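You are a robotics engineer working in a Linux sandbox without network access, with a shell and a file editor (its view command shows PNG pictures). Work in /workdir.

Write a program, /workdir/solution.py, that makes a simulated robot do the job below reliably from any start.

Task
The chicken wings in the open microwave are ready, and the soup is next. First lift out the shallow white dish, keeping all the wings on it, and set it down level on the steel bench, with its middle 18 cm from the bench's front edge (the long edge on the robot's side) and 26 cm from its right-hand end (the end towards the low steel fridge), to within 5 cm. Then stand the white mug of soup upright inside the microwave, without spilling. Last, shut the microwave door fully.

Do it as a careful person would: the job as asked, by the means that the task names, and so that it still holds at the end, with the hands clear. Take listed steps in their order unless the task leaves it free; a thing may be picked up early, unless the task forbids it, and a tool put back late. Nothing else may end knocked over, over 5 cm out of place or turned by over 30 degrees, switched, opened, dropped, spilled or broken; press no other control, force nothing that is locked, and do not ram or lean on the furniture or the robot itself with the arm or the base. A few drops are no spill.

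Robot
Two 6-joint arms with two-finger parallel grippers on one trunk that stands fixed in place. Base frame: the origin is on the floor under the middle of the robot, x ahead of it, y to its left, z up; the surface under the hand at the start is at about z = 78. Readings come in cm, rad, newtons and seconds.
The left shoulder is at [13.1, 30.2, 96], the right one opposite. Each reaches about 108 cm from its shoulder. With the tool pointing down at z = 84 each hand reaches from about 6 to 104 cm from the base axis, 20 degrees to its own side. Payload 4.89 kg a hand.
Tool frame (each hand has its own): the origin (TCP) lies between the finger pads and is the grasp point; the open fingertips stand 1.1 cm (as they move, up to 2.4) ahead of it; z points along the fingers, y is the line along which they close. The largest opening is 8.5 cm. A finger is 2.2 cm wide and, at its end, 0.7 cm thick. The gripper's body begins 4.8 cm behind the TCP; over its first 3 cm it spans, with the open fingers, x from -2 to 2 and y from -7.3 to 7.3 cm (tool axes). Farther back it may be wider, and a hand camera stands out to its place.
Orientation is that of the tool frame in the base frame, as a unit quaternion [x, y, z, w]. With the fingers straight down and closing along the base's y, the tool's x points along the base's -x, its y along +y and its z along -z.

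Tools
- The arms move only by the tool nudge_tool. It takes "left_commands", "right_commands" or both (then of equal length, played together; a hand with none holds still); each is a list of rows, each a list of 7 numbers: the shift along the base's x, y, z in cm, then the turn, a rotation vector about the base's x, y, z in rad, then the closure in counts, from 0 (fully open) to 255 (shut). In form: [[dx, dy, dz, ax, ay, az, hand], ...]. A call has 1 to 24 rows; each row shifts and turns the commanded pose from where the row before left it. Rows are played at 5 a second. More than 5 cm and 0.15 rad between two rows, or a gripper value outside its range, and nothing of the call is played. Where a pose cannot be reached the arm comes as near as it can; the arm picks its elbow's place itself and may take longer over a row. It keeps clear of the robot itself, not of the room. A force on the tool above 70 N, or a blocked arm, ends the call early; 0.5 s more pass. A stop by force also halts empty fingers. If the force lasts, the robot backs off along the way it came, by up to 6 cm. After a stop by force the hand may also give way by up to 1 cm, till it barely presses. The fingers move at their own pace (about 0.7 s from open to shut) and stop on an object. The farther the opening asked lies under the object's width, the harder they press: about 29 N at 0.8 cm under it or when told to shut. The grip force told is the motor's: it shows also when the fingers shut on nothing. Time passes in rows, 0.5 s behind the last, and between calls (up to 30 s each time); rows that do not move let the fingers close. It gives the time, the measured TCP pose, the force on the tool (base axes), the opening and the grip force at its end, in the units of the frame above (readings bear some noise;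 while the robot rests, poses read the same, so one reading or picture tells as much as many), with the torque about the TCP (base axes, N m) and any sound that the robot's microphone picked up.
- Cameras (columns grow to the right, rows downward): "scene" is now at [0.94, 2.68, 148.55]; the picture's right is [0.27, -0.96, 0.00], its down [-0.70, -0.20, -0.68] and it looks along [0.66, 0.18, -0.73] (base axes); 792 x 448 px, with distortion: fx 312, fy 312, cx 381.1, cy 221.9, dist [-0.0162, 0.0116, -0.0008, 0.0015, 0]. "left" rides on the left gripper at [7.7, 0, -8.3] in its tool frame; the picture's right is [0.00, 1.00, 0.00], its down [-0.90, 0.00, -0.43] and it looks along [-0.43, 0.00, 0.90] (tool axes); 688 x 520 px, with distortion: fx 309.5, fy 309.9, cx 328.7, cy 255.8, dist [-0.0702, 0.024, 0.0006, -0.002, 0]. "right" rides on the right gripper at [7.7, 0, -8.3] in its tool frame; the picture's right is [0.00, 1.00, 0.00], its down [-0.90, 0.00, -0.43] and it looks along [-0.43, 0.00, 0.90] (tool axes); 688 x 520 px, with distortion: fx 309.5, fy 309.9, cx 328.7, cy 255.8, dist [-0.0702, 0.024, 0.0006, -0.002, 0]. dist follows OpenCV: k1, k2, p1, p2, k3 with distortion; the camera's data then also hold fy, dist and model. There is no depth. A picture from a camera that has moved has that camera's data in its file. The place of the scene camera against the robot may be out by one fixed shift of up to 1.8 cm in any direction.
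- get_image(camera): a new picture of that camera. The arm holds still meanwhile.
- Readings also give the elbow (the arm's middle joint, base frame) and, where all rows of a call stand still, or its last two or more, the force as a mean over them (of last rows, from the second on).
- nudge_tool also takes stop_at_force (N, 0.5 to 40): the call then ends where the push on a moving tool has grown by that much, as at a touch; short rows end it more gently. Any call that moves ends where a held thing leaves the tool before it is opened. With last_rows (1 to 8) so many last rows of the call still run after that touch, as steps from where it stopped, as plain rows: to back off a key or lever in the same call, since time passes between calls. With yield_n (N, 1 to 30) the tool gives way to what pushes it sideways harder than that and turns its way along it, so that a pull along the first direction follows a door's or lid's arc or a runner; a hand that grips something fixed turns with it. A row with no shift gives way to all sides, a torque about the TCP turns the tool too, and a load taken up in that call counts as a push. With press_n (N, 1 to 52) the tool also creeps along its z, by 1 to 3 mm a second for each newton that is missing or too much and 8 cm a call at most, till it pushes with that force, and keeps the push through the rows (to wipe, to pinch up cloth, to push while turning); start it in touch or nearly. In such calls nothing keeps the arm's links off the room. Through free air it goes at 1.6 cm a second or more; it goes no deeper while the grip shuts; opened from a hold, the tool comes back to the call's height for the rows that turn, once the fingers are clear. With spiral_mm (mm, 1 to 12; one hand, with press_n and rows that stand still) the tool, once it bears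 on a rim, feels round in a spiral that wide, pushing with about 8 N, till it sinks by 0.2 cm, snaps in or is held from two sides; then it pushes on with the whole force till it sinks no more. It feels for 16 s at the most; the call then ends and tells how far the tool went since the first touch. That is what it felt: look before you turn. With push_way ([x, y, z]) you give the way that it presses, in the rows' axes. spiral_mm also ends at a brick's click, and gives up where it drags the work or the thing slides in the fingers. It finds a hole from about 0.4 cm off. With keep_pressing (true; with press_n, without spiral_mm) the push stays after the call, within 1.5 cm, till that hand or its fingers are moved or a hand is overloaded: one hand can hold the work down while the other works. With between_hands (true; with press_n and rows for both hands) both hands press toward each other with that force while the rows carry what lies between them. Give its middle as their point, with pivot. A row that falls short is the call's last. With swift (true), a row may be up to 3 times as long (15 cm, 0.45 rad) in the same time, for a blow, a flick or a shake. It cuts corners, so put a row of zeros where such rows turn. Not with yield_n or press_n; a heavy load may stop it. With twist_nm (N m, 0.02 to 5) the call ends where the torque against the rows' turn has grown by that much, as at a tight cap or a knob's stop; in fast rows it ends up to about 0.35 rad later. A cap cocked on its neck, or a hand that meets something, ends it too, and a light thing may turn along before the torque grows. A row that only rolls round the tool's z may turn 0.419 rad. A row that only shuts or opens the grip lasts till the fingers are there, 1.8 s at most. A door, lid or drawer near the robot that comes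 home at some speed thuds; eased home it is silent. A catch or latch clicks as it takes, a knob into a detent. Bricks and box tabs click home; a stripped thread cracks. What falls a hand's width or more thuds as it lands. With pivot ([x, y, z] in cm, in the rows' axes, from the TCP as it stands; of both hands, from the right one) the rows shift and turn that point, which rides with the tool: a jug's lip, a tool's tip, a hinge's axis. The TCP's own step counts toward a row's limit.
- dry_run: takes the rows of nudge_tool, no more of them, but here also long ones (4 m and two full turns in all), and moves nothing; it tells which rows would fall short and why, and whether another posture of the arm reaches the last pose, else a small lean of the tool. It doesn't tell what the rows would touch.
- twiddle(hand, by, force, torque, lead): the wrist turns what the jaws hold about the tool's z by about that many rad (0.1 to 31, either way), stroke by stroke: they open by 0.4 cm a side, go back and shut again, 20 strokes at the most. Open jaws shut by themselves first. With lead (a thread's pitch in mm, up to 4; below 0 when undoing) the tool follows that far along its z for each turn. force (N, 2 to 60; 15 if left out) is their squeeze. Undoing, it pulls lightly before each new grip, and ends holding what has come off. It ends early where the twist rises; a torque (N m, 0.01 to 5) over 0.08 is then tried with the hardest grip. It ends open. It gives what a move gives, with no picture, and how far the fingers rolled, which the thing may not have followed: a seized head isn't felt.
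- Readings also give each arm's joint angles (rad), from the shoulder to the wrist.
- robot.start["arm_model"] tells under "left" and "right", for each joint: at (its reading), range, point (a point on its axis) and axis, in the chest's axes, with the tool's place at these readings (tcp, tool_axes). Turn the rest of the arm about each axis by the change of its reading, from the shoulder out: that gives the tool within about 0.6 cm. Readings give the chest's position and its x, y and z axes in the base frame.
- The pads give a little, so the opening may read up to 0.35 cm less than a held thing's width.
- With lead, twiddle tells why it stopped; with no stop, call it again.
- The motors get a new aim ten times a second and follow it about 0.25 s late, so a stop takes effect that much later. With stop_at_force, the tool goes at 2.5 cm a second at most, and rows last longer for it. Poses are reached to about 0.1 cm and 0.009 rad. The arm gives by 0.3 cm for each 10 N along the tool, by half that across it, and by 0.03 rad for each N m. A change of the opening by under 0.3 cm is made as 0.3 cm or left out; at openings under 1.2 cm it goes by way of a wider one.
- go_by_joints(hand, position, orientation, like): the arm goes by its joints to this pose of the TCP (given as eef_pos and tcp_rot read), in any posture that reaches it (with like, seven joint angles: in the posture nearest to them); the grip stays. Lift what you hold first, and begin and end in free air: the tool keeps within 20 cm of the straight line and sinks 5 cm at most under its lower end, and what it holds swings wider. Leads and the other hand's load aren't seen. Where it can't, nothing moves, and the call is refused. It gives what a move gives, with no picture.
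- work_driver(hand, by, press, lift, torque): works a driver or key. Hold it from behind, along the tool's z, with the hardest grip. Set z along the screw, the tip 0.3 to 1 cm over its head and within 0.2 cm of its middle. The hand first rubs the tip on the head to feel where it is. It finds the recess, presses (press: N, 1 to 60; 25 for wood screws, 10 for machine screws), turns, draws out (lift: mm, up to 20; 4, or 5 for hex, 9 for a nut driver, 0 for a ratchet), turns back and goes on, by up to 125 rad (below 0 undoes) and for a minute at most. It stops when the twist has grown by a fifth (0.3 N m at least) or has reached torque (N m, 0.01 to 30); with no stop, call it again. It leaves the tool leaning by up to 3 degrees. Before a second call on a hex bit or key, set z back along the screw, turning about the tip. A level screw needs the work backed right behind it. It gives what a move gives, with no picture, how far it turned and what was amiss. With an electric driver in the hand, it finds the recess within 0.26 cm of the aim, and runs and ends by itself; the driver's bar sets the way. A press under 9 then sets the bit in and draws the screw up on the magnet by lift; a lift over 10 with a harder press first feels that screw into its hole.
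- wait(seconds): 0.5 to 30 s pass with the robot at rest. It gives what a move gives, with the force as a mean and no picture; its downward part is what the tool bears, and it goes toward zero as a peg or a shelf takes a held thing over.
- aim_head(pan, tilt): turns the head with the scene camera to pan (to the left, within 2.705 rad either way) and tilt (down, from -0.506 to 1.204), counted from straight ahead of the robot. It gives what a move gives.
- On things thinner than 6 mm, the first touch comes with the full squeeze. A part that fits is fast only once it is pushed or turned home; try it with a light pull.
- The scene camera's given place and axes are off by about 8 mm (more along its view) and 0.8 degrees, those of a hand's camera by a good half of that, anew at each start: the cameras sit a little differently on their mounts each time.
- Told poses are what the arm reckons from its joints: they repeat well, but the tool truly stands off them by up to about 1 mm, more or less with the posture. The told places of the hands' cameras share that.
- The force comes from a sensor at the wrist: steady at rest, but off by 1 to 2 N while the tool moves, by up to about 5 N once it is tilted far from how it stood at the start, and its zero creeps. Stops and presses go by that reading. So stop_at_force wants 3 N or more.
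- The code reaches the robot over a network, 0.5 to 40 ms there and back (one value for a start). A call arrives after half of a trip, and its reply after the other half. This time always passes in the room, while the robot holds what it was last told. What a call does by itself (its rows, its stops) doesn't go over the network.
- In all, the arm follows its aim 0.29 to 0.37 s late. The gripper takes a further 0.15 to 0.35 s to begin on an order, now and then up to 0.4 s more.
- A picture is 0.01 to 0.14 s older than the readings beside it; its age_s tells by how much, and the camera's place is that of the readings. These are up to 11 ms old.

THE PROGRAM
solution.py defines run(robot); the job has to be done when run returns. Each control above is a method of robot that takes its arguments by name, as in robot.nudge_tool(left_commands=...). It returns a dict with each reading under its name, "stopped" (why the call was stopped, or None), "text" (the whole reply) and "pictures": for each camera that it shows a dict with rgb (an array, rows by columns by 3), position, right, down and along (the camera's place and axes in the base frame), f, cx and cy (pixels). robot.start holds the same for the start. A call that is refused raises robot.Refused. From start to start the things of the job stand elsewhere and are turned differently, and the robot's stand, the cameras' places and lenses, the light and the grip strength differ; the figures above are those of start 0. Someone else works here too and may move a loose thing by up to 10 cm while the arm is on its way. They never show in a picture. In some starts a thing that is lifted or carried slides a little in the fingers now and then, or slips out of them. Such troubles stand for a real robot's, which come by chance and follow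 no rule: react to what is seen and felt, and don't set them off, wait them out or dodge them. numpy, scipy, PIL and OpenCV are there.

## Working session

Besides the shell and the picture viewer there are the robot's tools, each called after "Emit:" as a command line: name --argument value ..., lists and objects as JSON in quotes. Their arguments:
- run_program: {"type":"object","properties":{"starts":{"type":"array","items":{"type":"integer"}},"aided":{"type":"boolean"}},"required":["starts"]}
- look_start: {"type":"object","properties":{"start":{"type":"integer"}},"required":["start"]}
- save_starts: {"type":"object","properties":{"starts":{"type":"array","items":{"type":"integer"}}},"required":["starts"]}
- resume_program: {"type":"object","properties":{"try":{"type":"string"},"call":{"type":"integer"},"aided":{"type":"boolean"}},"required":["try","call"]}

Start 0 reads:
time: 0.0
left_eef_pos: [35.0, 43.81, 129.58]
left_tcp_rot: [0.0, 1.0, 0.0, -0.001]
left_ft_force: [0.0, 0.0, 0.0]
left_torque: [0.0, 0.0, 0.0]
left_gripper_width: 8.53
left_finger_force: 0.1
left_joint angles: [-0.541, -0.443, 0.0, 1.496, 1.051, 1.571, -0.543]
left_elbow: [-9.29, 32.0, 134.4]
right_eef_pos: [38.74, -1.79, 125.73]
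right_tcp_rot: [0.0, 1.0, 0.0, 0.0]
right_ft_force: [0.0, 0.0, 0.0]
right_torque: [0.0, 0.0, 0.0]
right_gripper_width: 8.53
right_finger_force: 0.0
right_joint angles: [0.627, 0.063, 0.0, 1.211, 1.272, 1.571, 0.627]
right_elbow: [7.71, -39.92, 138.41]
chest position: [-0.01, 0.0, 95.99]
chest axes: [[1.0, 0.0, 0.0], [0.0, 1.0, 0.0], [0.0, 0.0, 1.0]]
head pan, tilt: [0.274, 0.82]
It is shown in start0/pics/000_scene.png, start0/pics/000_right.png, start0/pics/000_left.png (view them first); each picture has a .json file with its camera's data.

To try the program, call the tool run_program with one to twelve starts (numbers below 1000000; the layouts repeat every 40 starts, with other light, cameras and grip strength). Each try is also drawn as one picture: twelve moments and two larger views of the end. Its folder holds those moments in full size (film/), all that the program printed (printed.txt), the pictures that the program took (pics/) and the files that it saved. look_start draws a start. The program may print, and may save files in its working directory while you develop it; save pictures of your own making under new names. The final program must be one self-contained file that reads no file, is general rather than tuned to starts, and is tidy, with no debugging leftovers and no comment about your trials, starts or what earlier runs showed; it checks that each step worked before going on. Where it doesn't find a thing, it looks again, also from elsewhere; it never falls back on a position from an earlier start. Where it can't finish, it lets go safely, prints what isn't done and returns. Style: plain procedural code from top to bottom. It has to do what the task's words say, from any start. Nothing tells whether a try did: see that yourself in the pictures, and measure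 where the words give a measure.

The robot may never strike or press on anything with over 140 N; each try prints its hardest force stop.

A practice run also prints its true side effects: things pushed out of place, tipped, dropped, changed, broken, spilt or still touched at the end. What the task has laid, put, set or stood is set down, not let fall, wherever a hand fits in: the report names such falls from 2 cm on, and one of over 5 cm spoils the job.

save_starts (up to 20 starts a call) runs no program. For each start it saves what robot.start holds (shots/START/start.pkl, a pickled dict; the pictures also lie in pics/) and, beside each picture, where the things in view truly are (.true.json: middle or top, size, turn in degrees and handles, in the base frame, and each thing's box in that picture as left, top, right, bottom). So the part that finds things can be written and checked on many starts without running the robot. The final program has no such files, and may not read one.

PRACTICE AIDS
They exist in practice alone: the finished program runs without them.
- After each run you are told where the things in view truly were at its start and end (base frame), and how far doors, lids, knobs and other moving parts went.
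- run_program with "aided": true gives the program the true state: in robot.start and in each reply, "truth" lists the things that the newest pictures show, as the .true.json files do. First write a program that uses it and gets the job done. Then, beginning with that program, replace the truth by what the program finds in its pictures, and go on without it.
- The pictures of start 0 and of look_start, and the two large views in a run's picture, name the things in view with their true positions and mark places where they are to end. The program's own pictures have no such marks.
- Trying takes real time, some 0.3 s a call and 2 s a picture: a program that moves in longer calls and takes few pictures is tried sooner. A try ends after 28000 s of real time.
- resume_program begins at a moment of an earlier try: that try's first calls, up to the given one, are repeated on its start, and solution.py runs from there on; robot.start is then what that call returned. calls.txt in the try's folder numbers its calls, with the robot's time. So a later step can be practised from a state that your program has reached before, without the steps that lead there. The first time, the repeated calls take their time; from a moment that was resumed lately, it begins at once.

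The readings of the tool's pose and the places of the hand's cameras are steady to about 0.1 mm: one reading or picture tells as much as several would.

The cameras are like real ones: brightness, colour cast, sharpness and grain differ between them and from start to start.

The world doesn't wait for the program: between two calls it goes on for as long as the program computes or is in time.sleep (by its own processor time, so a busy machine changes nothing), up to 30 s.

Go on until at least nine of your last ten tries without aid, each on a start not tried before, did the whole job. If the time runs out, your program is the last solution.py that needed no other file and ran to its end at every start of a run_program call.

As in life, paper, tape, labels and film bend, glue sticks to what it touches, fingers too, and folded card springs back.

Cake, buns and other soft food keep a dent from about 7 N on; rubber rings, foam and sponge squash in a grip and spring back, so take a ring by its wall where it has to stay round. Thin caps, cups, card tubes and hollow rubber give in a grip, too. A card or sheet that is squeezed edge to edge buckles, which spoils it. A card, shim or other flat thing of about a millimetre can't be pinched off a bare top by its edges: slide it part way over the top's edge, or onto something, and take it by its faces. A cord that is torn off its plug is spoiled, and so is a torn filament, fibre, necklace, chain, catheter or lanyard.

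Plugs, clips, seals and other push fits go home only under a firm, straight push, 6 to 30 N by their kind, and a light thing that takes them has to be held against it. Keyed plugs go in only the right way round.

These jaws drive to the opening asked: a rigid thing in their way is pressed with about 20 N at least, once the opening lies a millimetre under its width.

```bash
cd /workdir; ls -laR . | head -50; cat start0/pics/*.json; nproc; free -g; python3 -c "import cv2, scipy, numpy; print(cv2.__version__, scipy.__version__, numpy.__version__)"; pip list 2>/dev/null
```

```text
.:
total 16
drwxr-xr-x  4 agent agent 4096 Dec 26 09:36 .
drwxr-xr-x 22 root  root  4096 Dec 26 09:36 ..
drwxr-xr-x  2 agent agent 4096 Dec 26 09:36 pics
drwxr-xr-x  3 agent agent 4096 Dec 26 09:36 start0

./pics:
total 8
drwxr-xr-x 2 agent agent 4096 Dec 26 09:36 .
drwxr-xr-x 4 agent agent 4096 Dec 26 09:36 ..

./start0:
total 12
drwxr-xr-x 3 agent agent 4096 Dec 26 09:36 .
drwxr-xr-x 4 agent agent 4096 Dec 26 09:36 ..
drwxr-xr-x 2 agent agent 4096 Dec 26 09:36 pics

./start0/pics:
total 1532
drwxr-xr-x 2 agent agent   4096 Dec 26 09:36 .
drwxr-xr-x 3 agent agent   4096 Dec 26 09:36 ..
-rw-r--r-- 1 agent agent    270 Jan  1  1970 000_left.json
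-rw-r--r-- 1 agent agent 507557 Jan  1  1970 000_left.png
-rw-r--r-- 1 agent agent    271 Jan  1  1970 000_right.json
-rw-r--r-- 1 agent agent 452075 Jan  1  1970 000_right.png
-rw-r--r-- 1 agent agent    271 Jan  1  1970 000_scene.json
-rw-r--r-- 1 agent agent 582285 Jan  1  1970 000_scene.png
{"position": [27.35, 43.79, 137.81], "right": [-0.0007, 1.0, -0.0022], "down": [0.9043, 0.0016, 0.427], "along": [0.427, -0.0017, -0.9043], "f": 309.5, "cx": 328.7, "cy": 255.8, "fy": 309.9, "dist": [-0.0702, 0.024, 0.0006, -0.002, 0], "model": "radial", "age_s": 0.044}{"position": [31.09, -1.75, 134.1], "right": [-0.0019, 1.0, -0.0013], "down": [0.9035, 0.0022, 0.4285], "along": [0.4285, -0.0003, -0.9035], "f": 309.5, "cx": 328.7, "cy": 255.8, "fy": 309.9, "dist": [-0.0702, 0.024, 0.0006, -0.002, 0], "model": "radial", "age_s": 0.022}{"position": [0.94, 2.68, 148.55], "right": [0.2704, -0.9628, 0.0], "down": [-0.7038, -0.1976, -0.6824], "along": [0.657, 0.1845, -0.731], "f": 312.0, "cx": 381.1, "cy": 221.9, "fy": 312.0, "dist": [-0.0162, 0.0116, -0.0008, 0.0015, 0], "model": "radial", "age_s": 0.038}2
               total        used        free      shared  buff/cache   available
Mem:               3           0           3           0           0           3
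Swap:              0           0           0
4.12.0 1.16.1 2.3.5
```

View /workdir/start0/pics/000_scene.png

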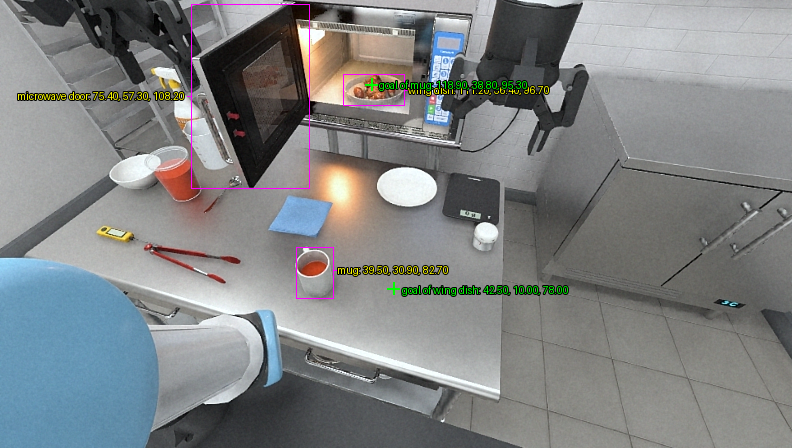

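View /workdir/start0/pics/000_right.png

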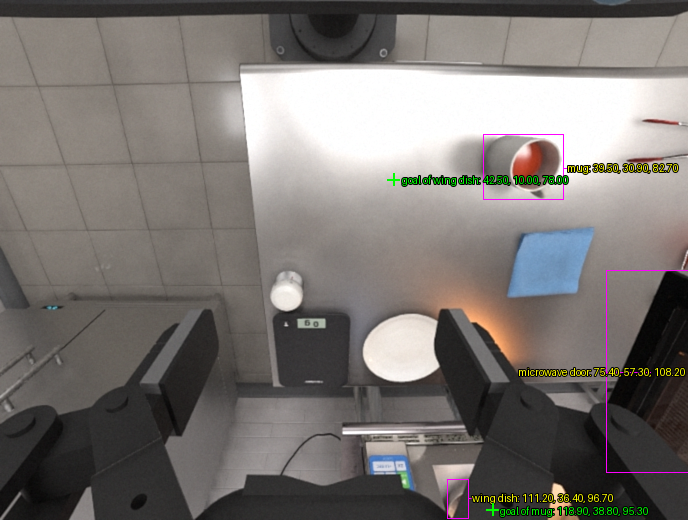

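View /workdir/start0/pics/000_left.png

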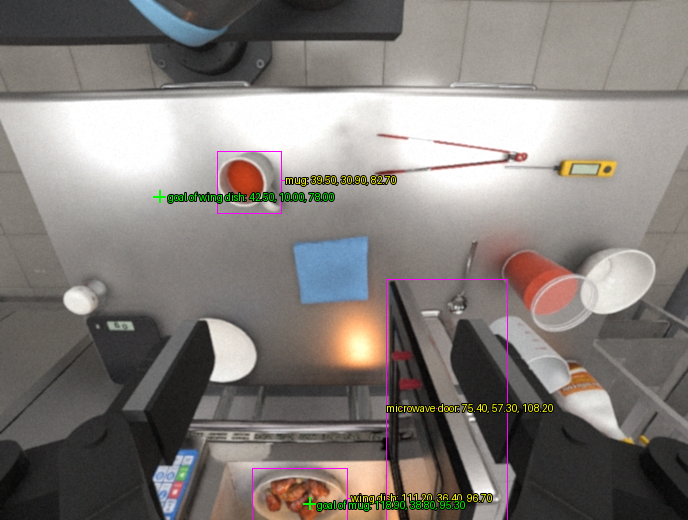

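Emit:
save_starts --starts '[0,1,2,3,4,5,6,7,8,9,10,11,12,13,14,15,16,17,18,19]'

```text
shots/0: start.pkl, pics/000_scene.true.json, pics/000_right.true.json, pics/000_left.true.json
shots/1: start.pkl, pics/000_scene.true.json, pics/000_right.true.json, pics/000_left.true.json
shots/2: start.pkl, pics/000_scene.true.json, pics/000_right.true.json, pics/000_left.true.json
shots/3: start.pkl, pics/000_scene.true.json, pics/000_right.true.json, pics/000_left.true.json
shots/4: start.pkl, pics/000_scene.true.json, pics/000_right.true.json, pics/000_left.true.json
shots/5: start.pkl, pics/000_scene.true.json, pics/000_right.true.json, pics/000_left.true.json
shots/6: start.pkl, pics/000_scene.true.json, pics/000_right.true.json, pics/000_left.true.json
shots/7: start.pkl, pics/000_scene.true.json, pics/000_right.true.json, pics/000_left.true.json
shots/8: start.pkl, pics/000_scene.true.json, pics/000_right.true.json, pics/000_left.true.json
shots/9: start.pkl, pics/000_scene.true.json, pics/000_right.true.json, pics/000_left.true.json
shots/10: start.pkl, pics/000_scene.true.json, pics/000_right.true.json, pics/000_left.true.json
shots/11: start.pkl, pics/000_scene.true.json, pics/000_right.true.json, pics/000_left.true.json
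shots/12: start.pkl, pics/000_scene.true.json, pics/000_right.true.json, pics/000_left.true.json
shots/13: start.pkl, pics/000_scene.true.json, pics/000_right.true.json, pics/000_left.true.json
shots/14: start.pkl, pics/000_scene.true.json, pics/000_right.true.json, pics/000_left.true.json
shots/15: start.pkl, pics/000_scene.true.json, pics/000_right.true.json, pics/000_left.true.json
shots/16: start.pkl, pics/000_scene.true.json, pics/000_right.true.json, pics/000_left.true.json
shots/17: start.pkl, pics/000_scene.true.json, pics/000_right.true.json, pics/000_left.true.json
shots/18: start.pkl, pics/000_scene.true.json, pics/000_right.true.json, pics/000_left.true.json
shots/19: start.pkl, pics/000_scene.true.json, pics/000_right.true.json, pics/000_left.true.json
```

```bash
cd /workdir; ls -R shots/0; cat shots/0/pics/*.true.json; python3 -c "
import pickle
d=pickle.load(open('shots/0/start.pkl','rb'))
def show(d,p=''):
    for k,v in d.items():
        if isinstance(v,dict): print(p,k,':'); show(v,p+'  ')
        elif hasattr(v,'shape') and v.size>20: print(p,k,v.shape,v.dtype)
        else: print(p,k,repr(v))
show(d)
"
```

```text
shots/0:
pics
start.pkl

shots/0/pics:
000_left.json
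000_left.png
000_left.true.json
000_right.json
000_right.png
000_right.true.json
000_scene.json
000_scene.png
000_scene.true.json
{"time_s": 0.0, "things": [{"name": "wing dish", "centre": [111.2, 36.4, 96.7], "size": [22.4, 22.4, 2.7], "yaw": -90.0, "tilt": 0, "foot_top_z": [95.3, 98.0], "box": [252, 468, 347, 525]}, {"name": "prep bench", "top": [59.5, 48.0, 78.0], "size": [126.0, 68.0], "yaw": -90.0}, {"name": "mug", "centre": [39.5, 30.9, 82.7], "size": [11.6, 7.8, 9.5], "yaw": 42.0, "tilt": 0, "foot_top_z": [78.0, 87.5], "handles": [[43.5, 34.5, 83.5]], "box": [217, 151, 281, 213]}, {"name": "microwave", "top": [118.9, 38.8, 95.3], "size": [35.0, 38.0], "yaw": -90.0}, {"name": "microwave door", "centre": [75.4, 57.3, 108.2], "handles": [[56.5, 61.4, 106.5]], "moves": "turns", "axis": [0.0, 0.0, -1.0], "pivot": [97.1, 59.1, 88.0], "now": 85.0, "shut_open": [0.0, 105.0], "box": [386, 279, 507, 532]}]}{"time_s": 0.0, "things": [{"name": "wing dish", "centre": [111.2, 36.4, 96.7], "size": [22.4, 22.4, 2.7], "yaw": -90.0, "tilt": 0, "foot_top_z": [95.3, 98.0], "box": [447, 479, 468, 518]}, {"name": "prep bench", "top": [59.5, 48.0, 78.0], "size": [126.0, 68.0], "yaw": -90.0}, {"name": "mug", "centre": [39.5, 30.9, 82.7], "size": [11.6, 7.8, 9.5], "yaw": 42.0, "tilt": 0, "foot_top_z": [78.0, 87.5], "handles": [[43.5, 34.5, 83.5]], "box": [483, 134, 563, 199]}, {"name": "microwave", "top": [118.9, 38.8, 95.3], "size": [35.0, 38.0], "yaw": -90.0}, {"name": "microwave door", "centre": [75.4, 57.3, 108.2], "handles": [[56.5, 61.4, 106.5]], "moves": "turns", "axis": [0.0, 0.0, -1.0], "pivot": [97.1, 59.1, 88.0], "now": 85.0, "shut_open": [0.0, 105.0], "box": [606, 270, 694, 472]}]}{"time_s": 0.0, "things": [{"name": "wing dish", "centre": [111.2, 36.4, 96.7], "size": [22.4, 22.4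, 2.7], "yaw": -90.0, "tilt": 0, "foot_top_z": [95.3, 98.0], "box": [343, 74, 404, 105]}, {"name": "prep bench", "top": [59.5, 48.0, 78.0], "size": [126.0, 68.0], "yaw": -90.0}, {"name": "mug", "centre": [39.5, 30.9, 82.7], "size": [11.6, 7.8, 9.5], "yaw": 42.0, "tilt": 0, "foot_top_z": [78.0, 87.5], "handles": [[43.5, 34.5, 83.5]], "box": [296, 247, 333, 298]}, {"name": "microwave", "top": [118.9, 38.8, 95.3], "size": [35.0, 38.0], "yaw": -90.0}, {"name": "microwave door", "centre": [75.4, 57.3, 108.2], "handles": [[56.5, 61.4, 106.5]], "moves": "turns", "axis": [0.0, 0.0, -1.0], "pivot": [97.1, 59.1, 88.0], "now": 85.0, "shut_open": [0.0, 105.0], "box": [191, 4, 309, 188]}]} stopped None
 text 'time: 0.0\nleft_eef_pos: [35.0, 43.81, 129.58]\nleft_tcp_rot: [0.0, 1.0, 0.0, -0.001]\nleft_ft_force: [0.0, 0.0, 0.0]\nleft_torque: [0.0, 0.0, 0.0]\nleft_gripper_width: 8.53\nleft_finger_force: 0.1\nleft_joint angles: [-0.541, -0.443, 0.0, 1.496, 1.051, 1.571, -0.543]\nleft_elbow: [-9.29, 32.0, 134.4]\nright_eef_pos: [38.74, -1.79, 125.73]\nright_tcp_rot: [0.0, 1.0, 0.0, 0.0]\nright_ft_force: [0.0, 0.0, 0.0]\nright_torque: [0.0, 0.0, 0.0]\nright_gripper_width: 8.53\nright_finger_force: 0.0\nright_joint angles: [0.627, 0.063, 0.0, 1.211, 1.272, 1.571, 0.627]\nright_elbow: [7.71, -39.92, 138.41]\nchest position: [-0.01, 0.0, 95.99]\nchest axes: [[1.0, 0.0, 0.0], [0.0, 1.0, 0.0], [0.0, 0.0, 1.0]]\nhead pan, tilt: [0.274, 0.82]'
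 time 0.0
 left_eef_pos [35.0, 43.81, 129.58]
 left_tcp_rot [0.0, 1.0, 0.0, -0.001]
 left_ft_force [0.0, 0.0, 0.0]
 left_torque [0.0, 0.0, 0.0]
 left_gripper_width 8.53
 left_finger_force 0.1
 left_joint angles [-0.541, -0.443, 0.0, 1.496, 1.051, 1.571, -0.543]
 left_elbow [-9.29, 32.0, 134.4]
 right_eef_pos [38.74, -1.79, 125.73]
 right_tcp_rot [0.0, 1.0, 0.0, 0.0]
 right_ft_force [0.0, 0.0, 0.0]
 right_torque [0.0, 0.0, 0.0]
 right_gripper_width 8.53
 right_finger_force 0.0
 right_joint angles [0.627, 0.063, 0.0, 1.211, 1.272, 1.571, 0.627]
 right_elbow [7.71, -39.92, 138.41]
 chest position [-0.01, 0.0, 95.99]
 chest axes [[1.0, 0.0, 0.0], [0.0, 1.0, 0.0], [0.0, 0.0, 1.0]]
 head pan, tilt [0.274, 0.82]
 pictures :
   scene :
     position array([  0.94,   2.68, 148.55])
     right array([ 0.2704, -0.9628,  0.    ])
     down array([-0.7038, -0.1976, -0.6824])
     along array([ 0.657 ,  0.1845, -0.731 ])
     f 312.0
     cx 381.1
     cy 221.9
     fy 312.0
     dist array([-0.0162,  0.0116, -0.0008,  0.0015,  0.    ])
     model 'radial'
     age_s 0.038
     rgb (448, 792, 3) uint8
   right :
     position array([ 31.09,  -1.75, 134.1 ])
     right array([-0.0019,  1.    , -0.0013])
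     down array([0.9035, 0.0022, 0.4285])
     along array([ 4.285e-01, -3.000e-04, -9.035e-01])
     f 309.5
     cx 328.7
     cy 255.8
     fy 309.9
     dist array([-0.0702,  0.024 ,  0.0006, -0.002 ,  0.    ])
     model 'radial'
     age_s 0.022
     rgb (520, 688, 3) uint8
   left :
     position array([ 27.35,  43.79, 137.81])
     right array([-7.0e-04,  1.0e+00, -2.2e-03])
     down array([0.9043, 0.0016, 0.427 ])
     along array([ 0.427 , -0.0017, -0.9043])
     f 309.5
     cx 328.7
     cy 255.8
     fy 309.9
     dist array([-0.0702,  0.024 ,  0.0006, -0.002 ,  0.    ])
     model 'radial'
     age_s 0.044
     rgb (520, 688, 3) uint8
 arm_model :
   left :
     at [-0.54105, -0.44314, 0.0, 1.4961, 1.05104, 1.57115, -0.54192]
     range [[-2.96706, 2.96706], [-1.65806, 1.95477], [0.0, 0.0], [0.03491, 2.86234], [-1.15192, 4.76475], [-2.96706, 2.96706], [-3.05433, 3.05433]]
     point [[6.0, 42.0, 0.0], [13.11, 30.17, 0.0], [13.11, 30.17, 0.0], [-9.26, 32.01, 38.4], [19.94, 49.56, 57.8], [26.48, 38.67, 57.8], [35.03, 43.82, 47.78]]
     axis [[0.0, 0.0, -1.0], [-0.5151, 0.8571, 0.0], [0.0, 0.0, 0.0], [-0.5151, 0.8571, 0.0], [0.5151, -0.8571, 0.0], [0.8571, 0.5151, -0.002], [0.0019, 0.0007, 1.0]]
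     slides [False, False, False, False, False, False, False]
     tcp [35.0, 43.81, 33.58]
     tool_axes [[-1.0, 0.0008, 0.0019], [0.0008, 1.0, -0.0007], [-0.0019, -0.0007, -1.0]]
   right :
     at [0.62588, 0.06196, 0.0, 1.21073, 1.27269, 1.57062, 0.6257]
     range [[-2.96706, 2.96706], [-1.65806, 1.95477], [0.0, 0.0], [0.03491, 2.86234], [-1.15192, 4.76475], [-2.96706, 2.96706], [-3.05433, 3.05433]]
     point [[6.0, -42.0, 0.0], [-2.08, -30.82, 0.0], [-2.08, -30.82, 0.0], [7.72, -39.89, 42.42], [38.09, -17.94, 53.93], [30.65, -7.65, 53.93], [38.75, -1.78, 43.93]]
     axis [[0.0, 0.0, 1.0], [-0.5858, 0.8104, 0.0], [0.0, 0.0, 0.0], [-0.5858, 0.8104, 0.0], [0.5858, -0.8104, 0.0], [-0.8104, -0.5858, -0.0001], [-0.0001, 0.0002, -1.0]]
     slides [False, False, False, False, False, False, False]
     tcp [38.75, -1.78, 29.73]
     tool_axes [[-1.0, -0.0002, 0.0001], [-0.0002, 1.0, 0.0002], [-0.0001, 0.0002, -1.0]]
```

```bash
cd /workdir; cat > dump.py <<'E'
import json,pickle,glob,sys,os
for s in sorted(int(x) for x in os.listdir('shots')):
    d=pickle.load(open(f'shots/{s}/start.pkl','rb'))
    T={}
    for c in ['scene','left','right']:
        for t in json.load(open(f'shots/{s}/pics/000_{c}.true.json'))['things']: T[t['name']]=t
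    w=T.get('wing dish',{});b=T.get('prep bench',{});m=T.get('mug',{});mw=T.get('microwave',{});dr=T.get('microwave door',{})
    print(s,'dish',w.get('centre'),w.get('size'),w.get('yaw'),'bench',b.get('top'),b.get('size'),b.get('yaw'),'mug',m.get('centre'),m.get('size'),m.get('yaw'))
    print('    mw',mw.get('top'),mw.get('size'),mw.get('yaw'),'door',dr.get('pivot'),dr.get('now'),dr.get('handles'),dr.get('centre'),[k for k in T if k not in ('wing dish','prep bench','mug','microwave','microwave door')])
    print('    L',d['left_eef_pos'],'R',d['right_eef_pos'],d['chest position'],d['head pan, tilt'],d['pictures']['scene']['position'],d['pictures']['scene']['f'],d['pictures']['left']['f'])
E
python3 dump.py
python3 -c "
from PIL import Image
for k in range(0,20,6):
    W=Image.new('RGB',(792*2,448*3))
    for i in range(6):
        if k+i<20: W.paste(Image.open(f'shots/{k+i}/pics/000_scene.png'),(792*(i%2),448*(i//2)))
    W.save(f'/tmp/m{k}.png')
"
```

```text
0 dish [111.2, 36.4, 96.7] [22.4, 22.4, 2.7] -90.0 bench [59.5, 48.0, 78.0] [126.0, 68.0] -90.0 mug [39.5, 30.9, 82.7] [11.6, 7.8, 9.5] 42.0
    mw [118.9, 38.8, 95.3] [35.0, 38.0] -90.0 door [97.1, 59.1, 88.0] 85.0 [[56.5, 61.4, 106.5]] [75.4, 57.3, 108.2] []
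    L [35.0, 43.81, 129.58] R [38.74, -1.79, 125.73] [-0.01, 0.0, 95.99] [0.274, 0.82] [  0.94   2.68 148.55] 312.0 309.5
1 dish [111.3, 31.4, 96.7] [22.4, 22.4, 2.7] -90.0 bench [59.5, 43.0, 78.0] [126.0, 68.0] -90.0 mug [40.4, 30.7, 82.7] [11.6, 7.8, 9.5] 124.0
    mw None None None door [97.1, 54.1, 88.0] 85.0 [[56.5, 56.4, 106.5]] [75.4, 52.3, 108.2] []
    L [43.05, 36.0, 126.02] R [38.76, -0.99, 121.7] [0.0, 0.01, 95.99] [0.393, 0.82] [  0.55   3.8  148.54] 347.9 309.5
2 dish [111.2, 31.4, 96.7] [22.4, 22.4, 2.7] -90.0 bench [59.5, 43.0, 78.0] [126.0, 68.0] -90.0 mug [45.4, 24.9, 82.7] [11.6, 7.8, 9.5] -152.0
    mw [118.9, 33.8, 95.3] [35.0, 38.0] -90.0 door [97.1, 54.1, 88.0] 85.0 [[56.5, 56.4, 106.5]] [75.4, 52.3, 108.2] []
    L [39.99, 39.21, 127.04] R [38.56, -4.54, 120.84] [0.0, 0.01, 95.99] [0.52, 0.827] [-5.0000e-02  4.9000e+00  1.4846e+02] 319.7 309.5
3 dish [111.3, 51.4, 96.7] [22.4, 22.4, 2.7] -90.0 bench [59.5, 63.0, 78.0] [126.0, 68.0] -90.0 mug [27.3, 71.4, 82.7] [11.6, 7.8, 9.5] 91.0
    mw None None None door [97.1, 74.1, 88.0] 85.0 [[56.5, 76.4, 106.5]] [75.4, 72.3, 108.2] []
    L [43.92, 53.61, 125.06] R [38.57, 4.2, 127.81] [-0.01, 0.0, 95.99] [0.574, 0.815] [ -0.26   5.4  148.59] 297.6 309.5
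4 dish [111.3, 41.4, 96.7] [22.4, 22.4, 2.7] -90.0 bench [59.5, 53.0, 78.0] [126.0, 68.0] -90.0 mug [46.3, 48.1, 82.7] [11.6, 7.8, 9.5] 82.0
    mw None None None door [97.1, 64.1, 88.0] 85.0 [[56.5, 66.4, 106.5]] [75.4, 62.3, 108.2] ['tongs']
    L [42.25, 53.46, 120.06] R [38.24, 6.48, 121.98] [0.0, 0.0, 96.0] [0.522, 0.794] [  0.15   5.02 148.8 ] 295.2 309.5
5 dish [111.3, 31.4, 96.7] [22.4, 22.4, 2.7] -90.0 bench [59.5, 43.0, 78.0] [126.0, 68.0] -90.0 mug [30.8, 24.5, 82.7] [11.6, 7.8, 9.5] 27.0
    mw None None None door [97.1, 54.1, 88.0] 85.0 [[56.5, 56.4, 106.5]] [75.4, 52.3, 108.2] []
    L [40.43, 38.9, 120.4] R [38.58, -3.84, 128.41] [-0.02, 0.02, 96.01] [0.438, 0.901] [ -0.16   3.95 147.77] 277.0 309.5
6 dish [111.3, 31.4, 96.7] [22.4, 22.4, 2.7] -90.0 bench [59.5, 43.0, 78.0] [126.0, 68.0] -90.0 mug [30.4, 34.0, 82.7] [11.6, 7.8, 9.5] -125.0
    mw None None None door [97.1, 54.1, 88.0] 85.0 [[56.5, 56.4, 106.5]] [75.4, 52.3, 108.2] ['microfibre cloth']
    L [52.69, 47.98, 121.77] R [38.79, 1.73, 120.43] [-0.01, -0.01, 96.01] [0.469, 0.852] [5.0000e-02 4.3800e+00 1.4824e+02] 370.9 309.5
7 dish [111.3, 31.4, 96.7] [22.4, 22.4, 2.7] -90.0 bench [59.5, 43.0, 78.0] [126.0, 68.0] -90.0 mug [48.9, 24.9, 82.7] [11.6, 7.8, 9.5] -157.0
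    mw [118.9, 33.8, 95.3] [35.0, 38.0] -90.0 door [97.1, 54.1, 88.0] 85.0 [[56.5, 56.4, 106.5]] [75.4, 52.3, 108.2] []
    L [48.22, 41.09, 126.61] R [38.49, -5.21, 127.68] [0.0, -0.01, 95.99] [0.157, 0.763] [  1.56   1.62 149.11] 291.6 309.5
8 dish [111.3, 31.4, 96.7] [22.4, 22.4, 2.7] -90.0 bench [59.5, 43.0, 78.0] [126.0, 68.0] -90.0 mug [38.7, 28.6, 82.7] [11.6, 7.8, 9.5] -108.0
    mw None None None door [97.1, 54.1, 88.0] 85.0 [[56.5, 56.4, 106.5]] [75.4, 52.3, 108.2] []
    L [41.85, 37.19, 129.75] R [38.66, -3.44, 126.44] [0.0, -0.02, 96.01] [0.419, 0.901] [-9.0000e-02  3.7800e+00  1.4777e+02] 289.9 309.5
9 dish [111.2, 31.4, 96.7] [22.4, 22.4, 2.7] -90.0 bench [59.5, 43.0, 78.0] [126.0, 68.0] -90.0 mug [40.5, 30.9, 82.7] [11.6, 7.8, 9.5] 64.0
    mw None None None door [97.1, 54.1, 88.0] 85.0 [[56.5, 56.4, 106.5]] [75.4, 52.3, 108.2] []
    L [39.09, 40.2, 129.26] R [38.75, -1.86, 125.64] [-0.01, 0.01, 95.99] [0.269, 0.874] [  0.58   2.53 148.02] 295.8 309.5
10 dish [111.3, 41.4, 96.7] [22.4, 22.4, 2.7] -90.0 bench [59.5, 53.0, 78.0] [126.0, 68.0] -90.0 mug [32.7, 47.0, 82.7] [11.6, 7.8, 9.5] 169.0
    mw None None None door [97.1, 64.1, 88.0] 85.0 [[56.5, 66.4, 106.5]] [75.4, 62.3, 108.2] []
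    L [37.63, 45.91, 122.87] R [38.76, 1.72, 123.67] [0.01, -0.0, 96.02] [0.637, 0.843] [ -0.77   5.8  148.32] 317.4 309.5
11 dish [111.3, 31.4, 96.7] [22.4, 22.4, 2.7] -90.0 bench [59.5, 43.0, 78.0] [126.0, 68.0] -90.0 mug [54.8, 24.0, 82.7] [11.6, 7.8, 9.5] 1.0
    mw None None None door [97.1, 54.1, 88.0] 85.0 [[56.5, 56.4, 106.5]] [75.4, 52.3, 108.2] []
    L [43.24, 35.69, 126.16] R [38.5, -4.98, 122.0] [0.02, -0.0, 96.01] [0.41, 0.808] [  0.57   3.98 148.67] 317.6 309.5
12 dish [111.3, 31.4, 96.7] [22.4, 22.4, 2.7] -90.0 bench [59.5, 43.0, 78.0] [126.0, 68.0] -90.0 mug [57.3, 24.8, 82.7] [11.6, 7.8, 9.5] -79.0
    mw None None None door [97.1, 54.1, 88.0] 85.0 [[56.5, 56.4, 106.5]] [75.4, 52.3, 108.2] []
    L [45.19, 46.14, 121.68] R [38.8, 0.31, 122.16] [-0.01, 0.0, 95.98] [0.421, 0.801] [  0.57   4.1  148.74] 287.4 309.5
13 dish [111.3, 41.4, 96.7] [22.4, 22.4, 2.7] -90.0 bench [59.5, 53.0, 78.0] [126.0, 68.0] -90.0 mug [42.9, 33.2, 82.7] [11.6, 7.8, 9.5] 0.0
    mw None None None door [97.1, 64.1, 88.0] 85.0 [[56.5, 66.4, 106.5]] [75.4, 62.3, 108.2] []
    L [37.7, 41.37, 119.65] R [38.81, 0.69, 122.13] [0.0, 0.01, 96.0] [0.419, 0.81] [  0.53   4.06 148.65] 282.5 309.5
14 dish [111.3, 31.4, 96.7] [22.4, 22.4, 2.7] -90.0 bench [59.5, 43.0, 78.0] [126.0, 68.0] -90.0 mug [37.9, 37.4, 82.7] [11.6, 7.8, 9.5] 66.0
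    mw None None None door [97.1, 54.1, 88.0] 85.0 [[56.5, 56.4, 106.5]] [75.4, 52.3, 108.2] []
    L [42.28, 44.15, 129.08] R [38.63, -3.68, 125.86] [-0.01, 0.01, 96.0] [0.239, 0.836] [  0.92   2.32 148.38] 369.3 309.5
15 dish [111.3, 31.4, 96.7] [22.4, 22.4, 2.7] -90.0 bench [59.5, 43.0, 78.0] [126.0, 68.0] -90.0 mug [40.2, 24.5, 82.7] [11.6, 7.8, 9.5] 118.0
    mw None None None door [97.1, 54.1, 88.0] 85.0 [[56.5, 56.4, 106.5]] [75.4, 52.3, 108.2] []
    L [47.22, 46.62, 126.5] R [38.76, 1.17, 121.54] [0.0, 0.01, 96.01] [0.417, 0.787] [  0.66   4.11 148.87] 293.7 309.5
16 dish [111.3, 31.4, 96.7] [22.4, 22.4, 2.7] -90.0 bench [59.5, 43.0, 78.0] [126.0, 68.0] -90.0 mug [43.3, 24.5, 82.7] [11.6, 7.8, 9.5] -67.0
    mw None None None door [97.1, 54.1, 88.0] 85.0 [[56.5, 56.4, 106.5]] [75.4, 52.3, 108.2] []
    L [43.98, 34.78, 127.04] R [38.79, -1.02, 123.51] [0.01, 0.0, 96.0] [0.403, 0.824] [  0.5    3.88 148.5 ] 304.8 309.5
17 dish [111.3, 31.4, 96.7] [22.4, 22.4, 2.7] -90.0 bench [59.5, 43.0, 78.0] [126.0, 68.0] -90.0 mug [43.1, 28.2, 82.7] [11.6, 7.8, 9.5] -60.0
    mw None None None door [97.1, 54.1, 88.0] 85.0 [[56.5, 56.4, 106.5]] [75.4, 52.3, 108.2] []
    L [41.28, 37.84, 130.11] R [38.8, -0.51, 123.67] [-0.01, 0.01, 96.0] [0.429, 0.892] [-6.0000e-02  3.9100e+00  1.4786e+02] 299.3 309.5
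18 dish [111.3, 36.4, 96.7] [22.4, 22.4, 2.7] -90.0 bench [59.5, 48.0, 78.0] [126.0, 68.0] -90.0 mug [40.6, 28.2, 82.7] [11.6, 7.8, 9.5] -93.0
    mw None None None door [97.1, 59.1, 88.0] 85.0 [[56.5, 61.4, 106.5]] [75.4, 57.3, 108.2] []
    L [35.43, 43.45, 129.91] R [38.69, -2.34, 122.4] [-0.01, 0.01, 95.99] [0.595, 0.833] [ -0.47   5.51 148.41] 300.1 309.5
19 dish [111.3, 41.4, 96.7] [22.4, 22.4, 2.7] -90.0 bench [59.5, 53.0, 78.0] [126.0, 68.0] -90.0 mug [31.2, 50.3, 82.7] [11.6, 7.8, 9.5] -178.0
    mw None None None door [97.1, 64.1, 88.0] 85.0 [[56.5, 66.4, 106.5]] [75.4, 62.3, 108.2] []
    L [38.94, 50.76, 120.21] R [38.66, 2.94, 123.78] [0.02, 0.0, 96.01] [0.396, 0.812] [  0.59   3.85 148.63] 335.8 309.5
```

View /tmp/m0.png

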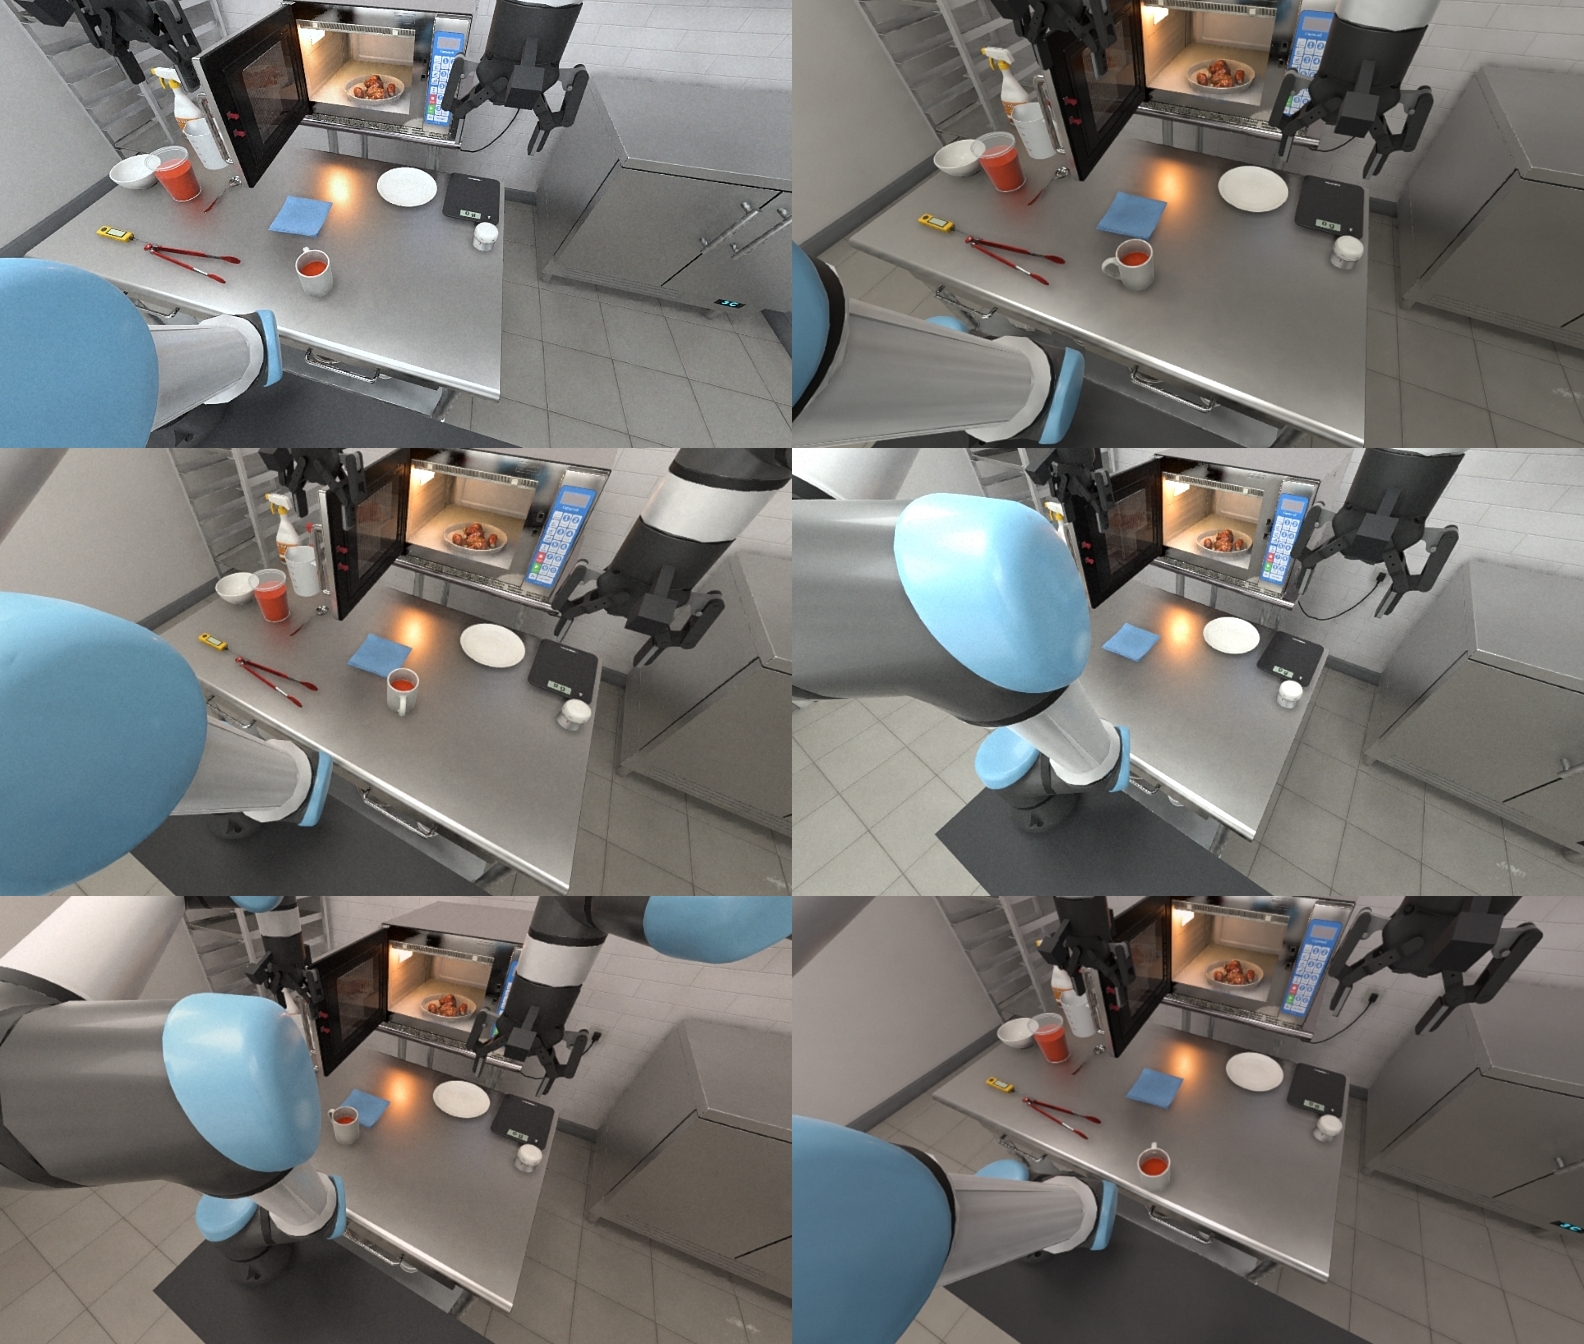

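View /tmp/m6.png

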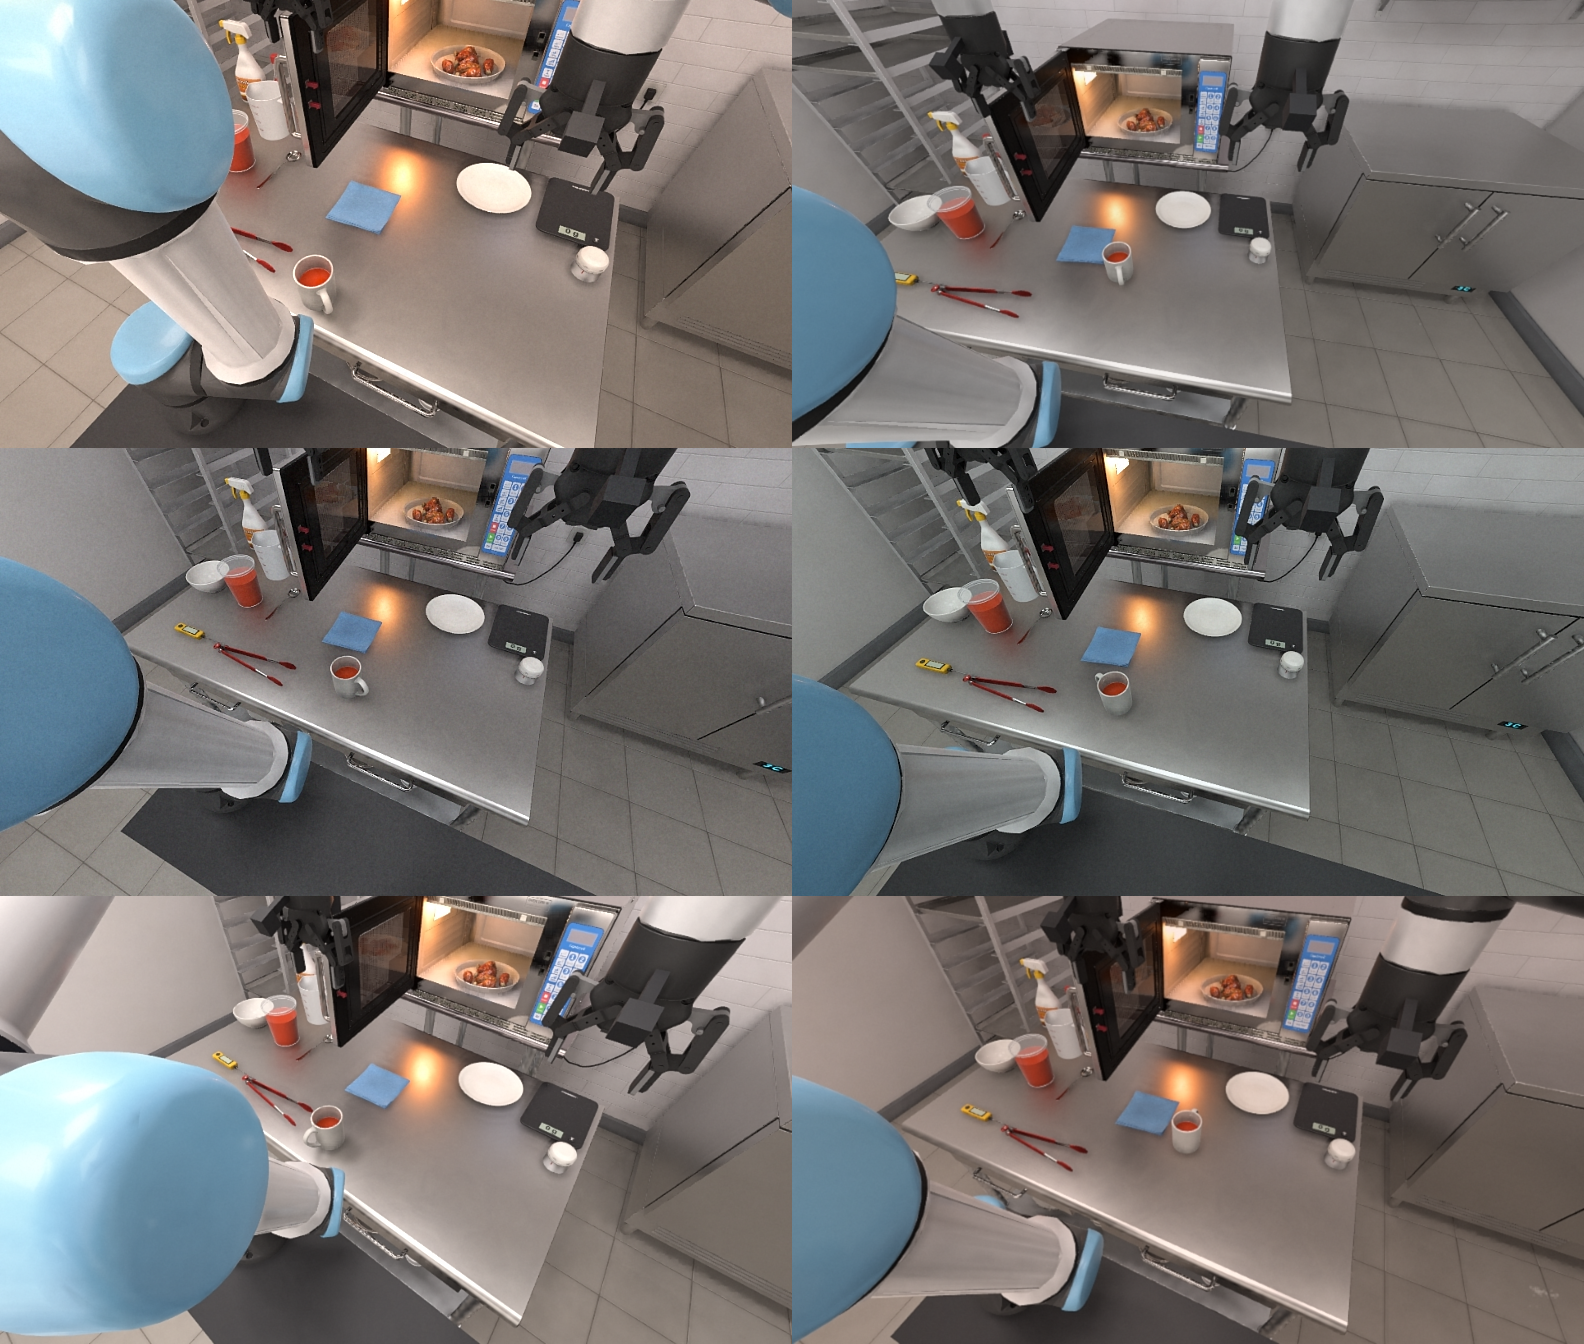

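Emit:
save_starts --starts '[20,21,22,23,24,25,26,27,28,29,30,31,32,33,34,35,36,37,38,39]'

```text
shots/20: start.pkl, pics/000_scene.true.json, pics/000_right.true.json, pics/000_left.true.json
shots/21: start.pkl, pics/000_scene.true.json, pics/000_right.true.json, pics/000_left.true.json
shots/22: start.pkl, pics/000_scene.true.json, pics/000_right.true.json, pics/000_left.true.json
shots/23: start.pkl, pics/000_scene.true.json, pics/000_right.true.json, pics/000_left.true.json
shots/24: start.pkl, pics/000_scene.true.json, pics/000_right.true.json, pics/000_left.true.json
shots/25: start.pkl, pics/000_scene.true.json, pics/000_right.true.json, pics/000_left.true.json
shots/26: start.pkl, pics/000_scene.true.json, pics/000_right.true.json, pics/000_left.true.json
shots/27: start.pkl, pics/000_scene.true.json, pics/000_right.true.json, pics/000_left.true.json
shots/28: start.pkl, pics/000_scene.true.json, pics/000_right.true.json, pics/000_left.true.json
shots/29: start.pkl, pics/000_scene.true.json, pics/000_right.true.json, pics/000_left.true.json
shots/30: start.pkl, pics/000_scene.true.json, pics/000_right.true.json, pics/000_left.true.json
shots/31: start.pkl, pics/000_scene.true.json, pics/000_right.true.json, pics/000_left.true.json
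shots/32: start.pkl, pics/000_scene.true.json, pics/000_right.true.json, pics/000_left.true.json
shots/33: start.pkl, pics/000_scene.true.json, pics/000_right.true.json, pics/000_left.true.json
shots/34: start.pkl, pics/000_scene.true.json, pics/000_right.true.json, pics/000_left.true.json
shots/35: start.pkl, pics/000_scene.true.json, pics/000_right.true.json, pics/000_left.true.json
shots/36: start.pkl, pics/000_scene.true.json, pics/000_right.true.json, pics/000_left.true.json
shots/37: start.pkl, pics/000_scene.true.json, pics/000_right.true.json, pics/000_left.true.json
shots/38: start.pkl, pics/000_scene.true.json, pics/000_right.true.json, pics/000_left.true.json
shots/39: start.pkl, pics/000_scene.true.json, pics/000_right.true.json, pics/000_left.true.json
```

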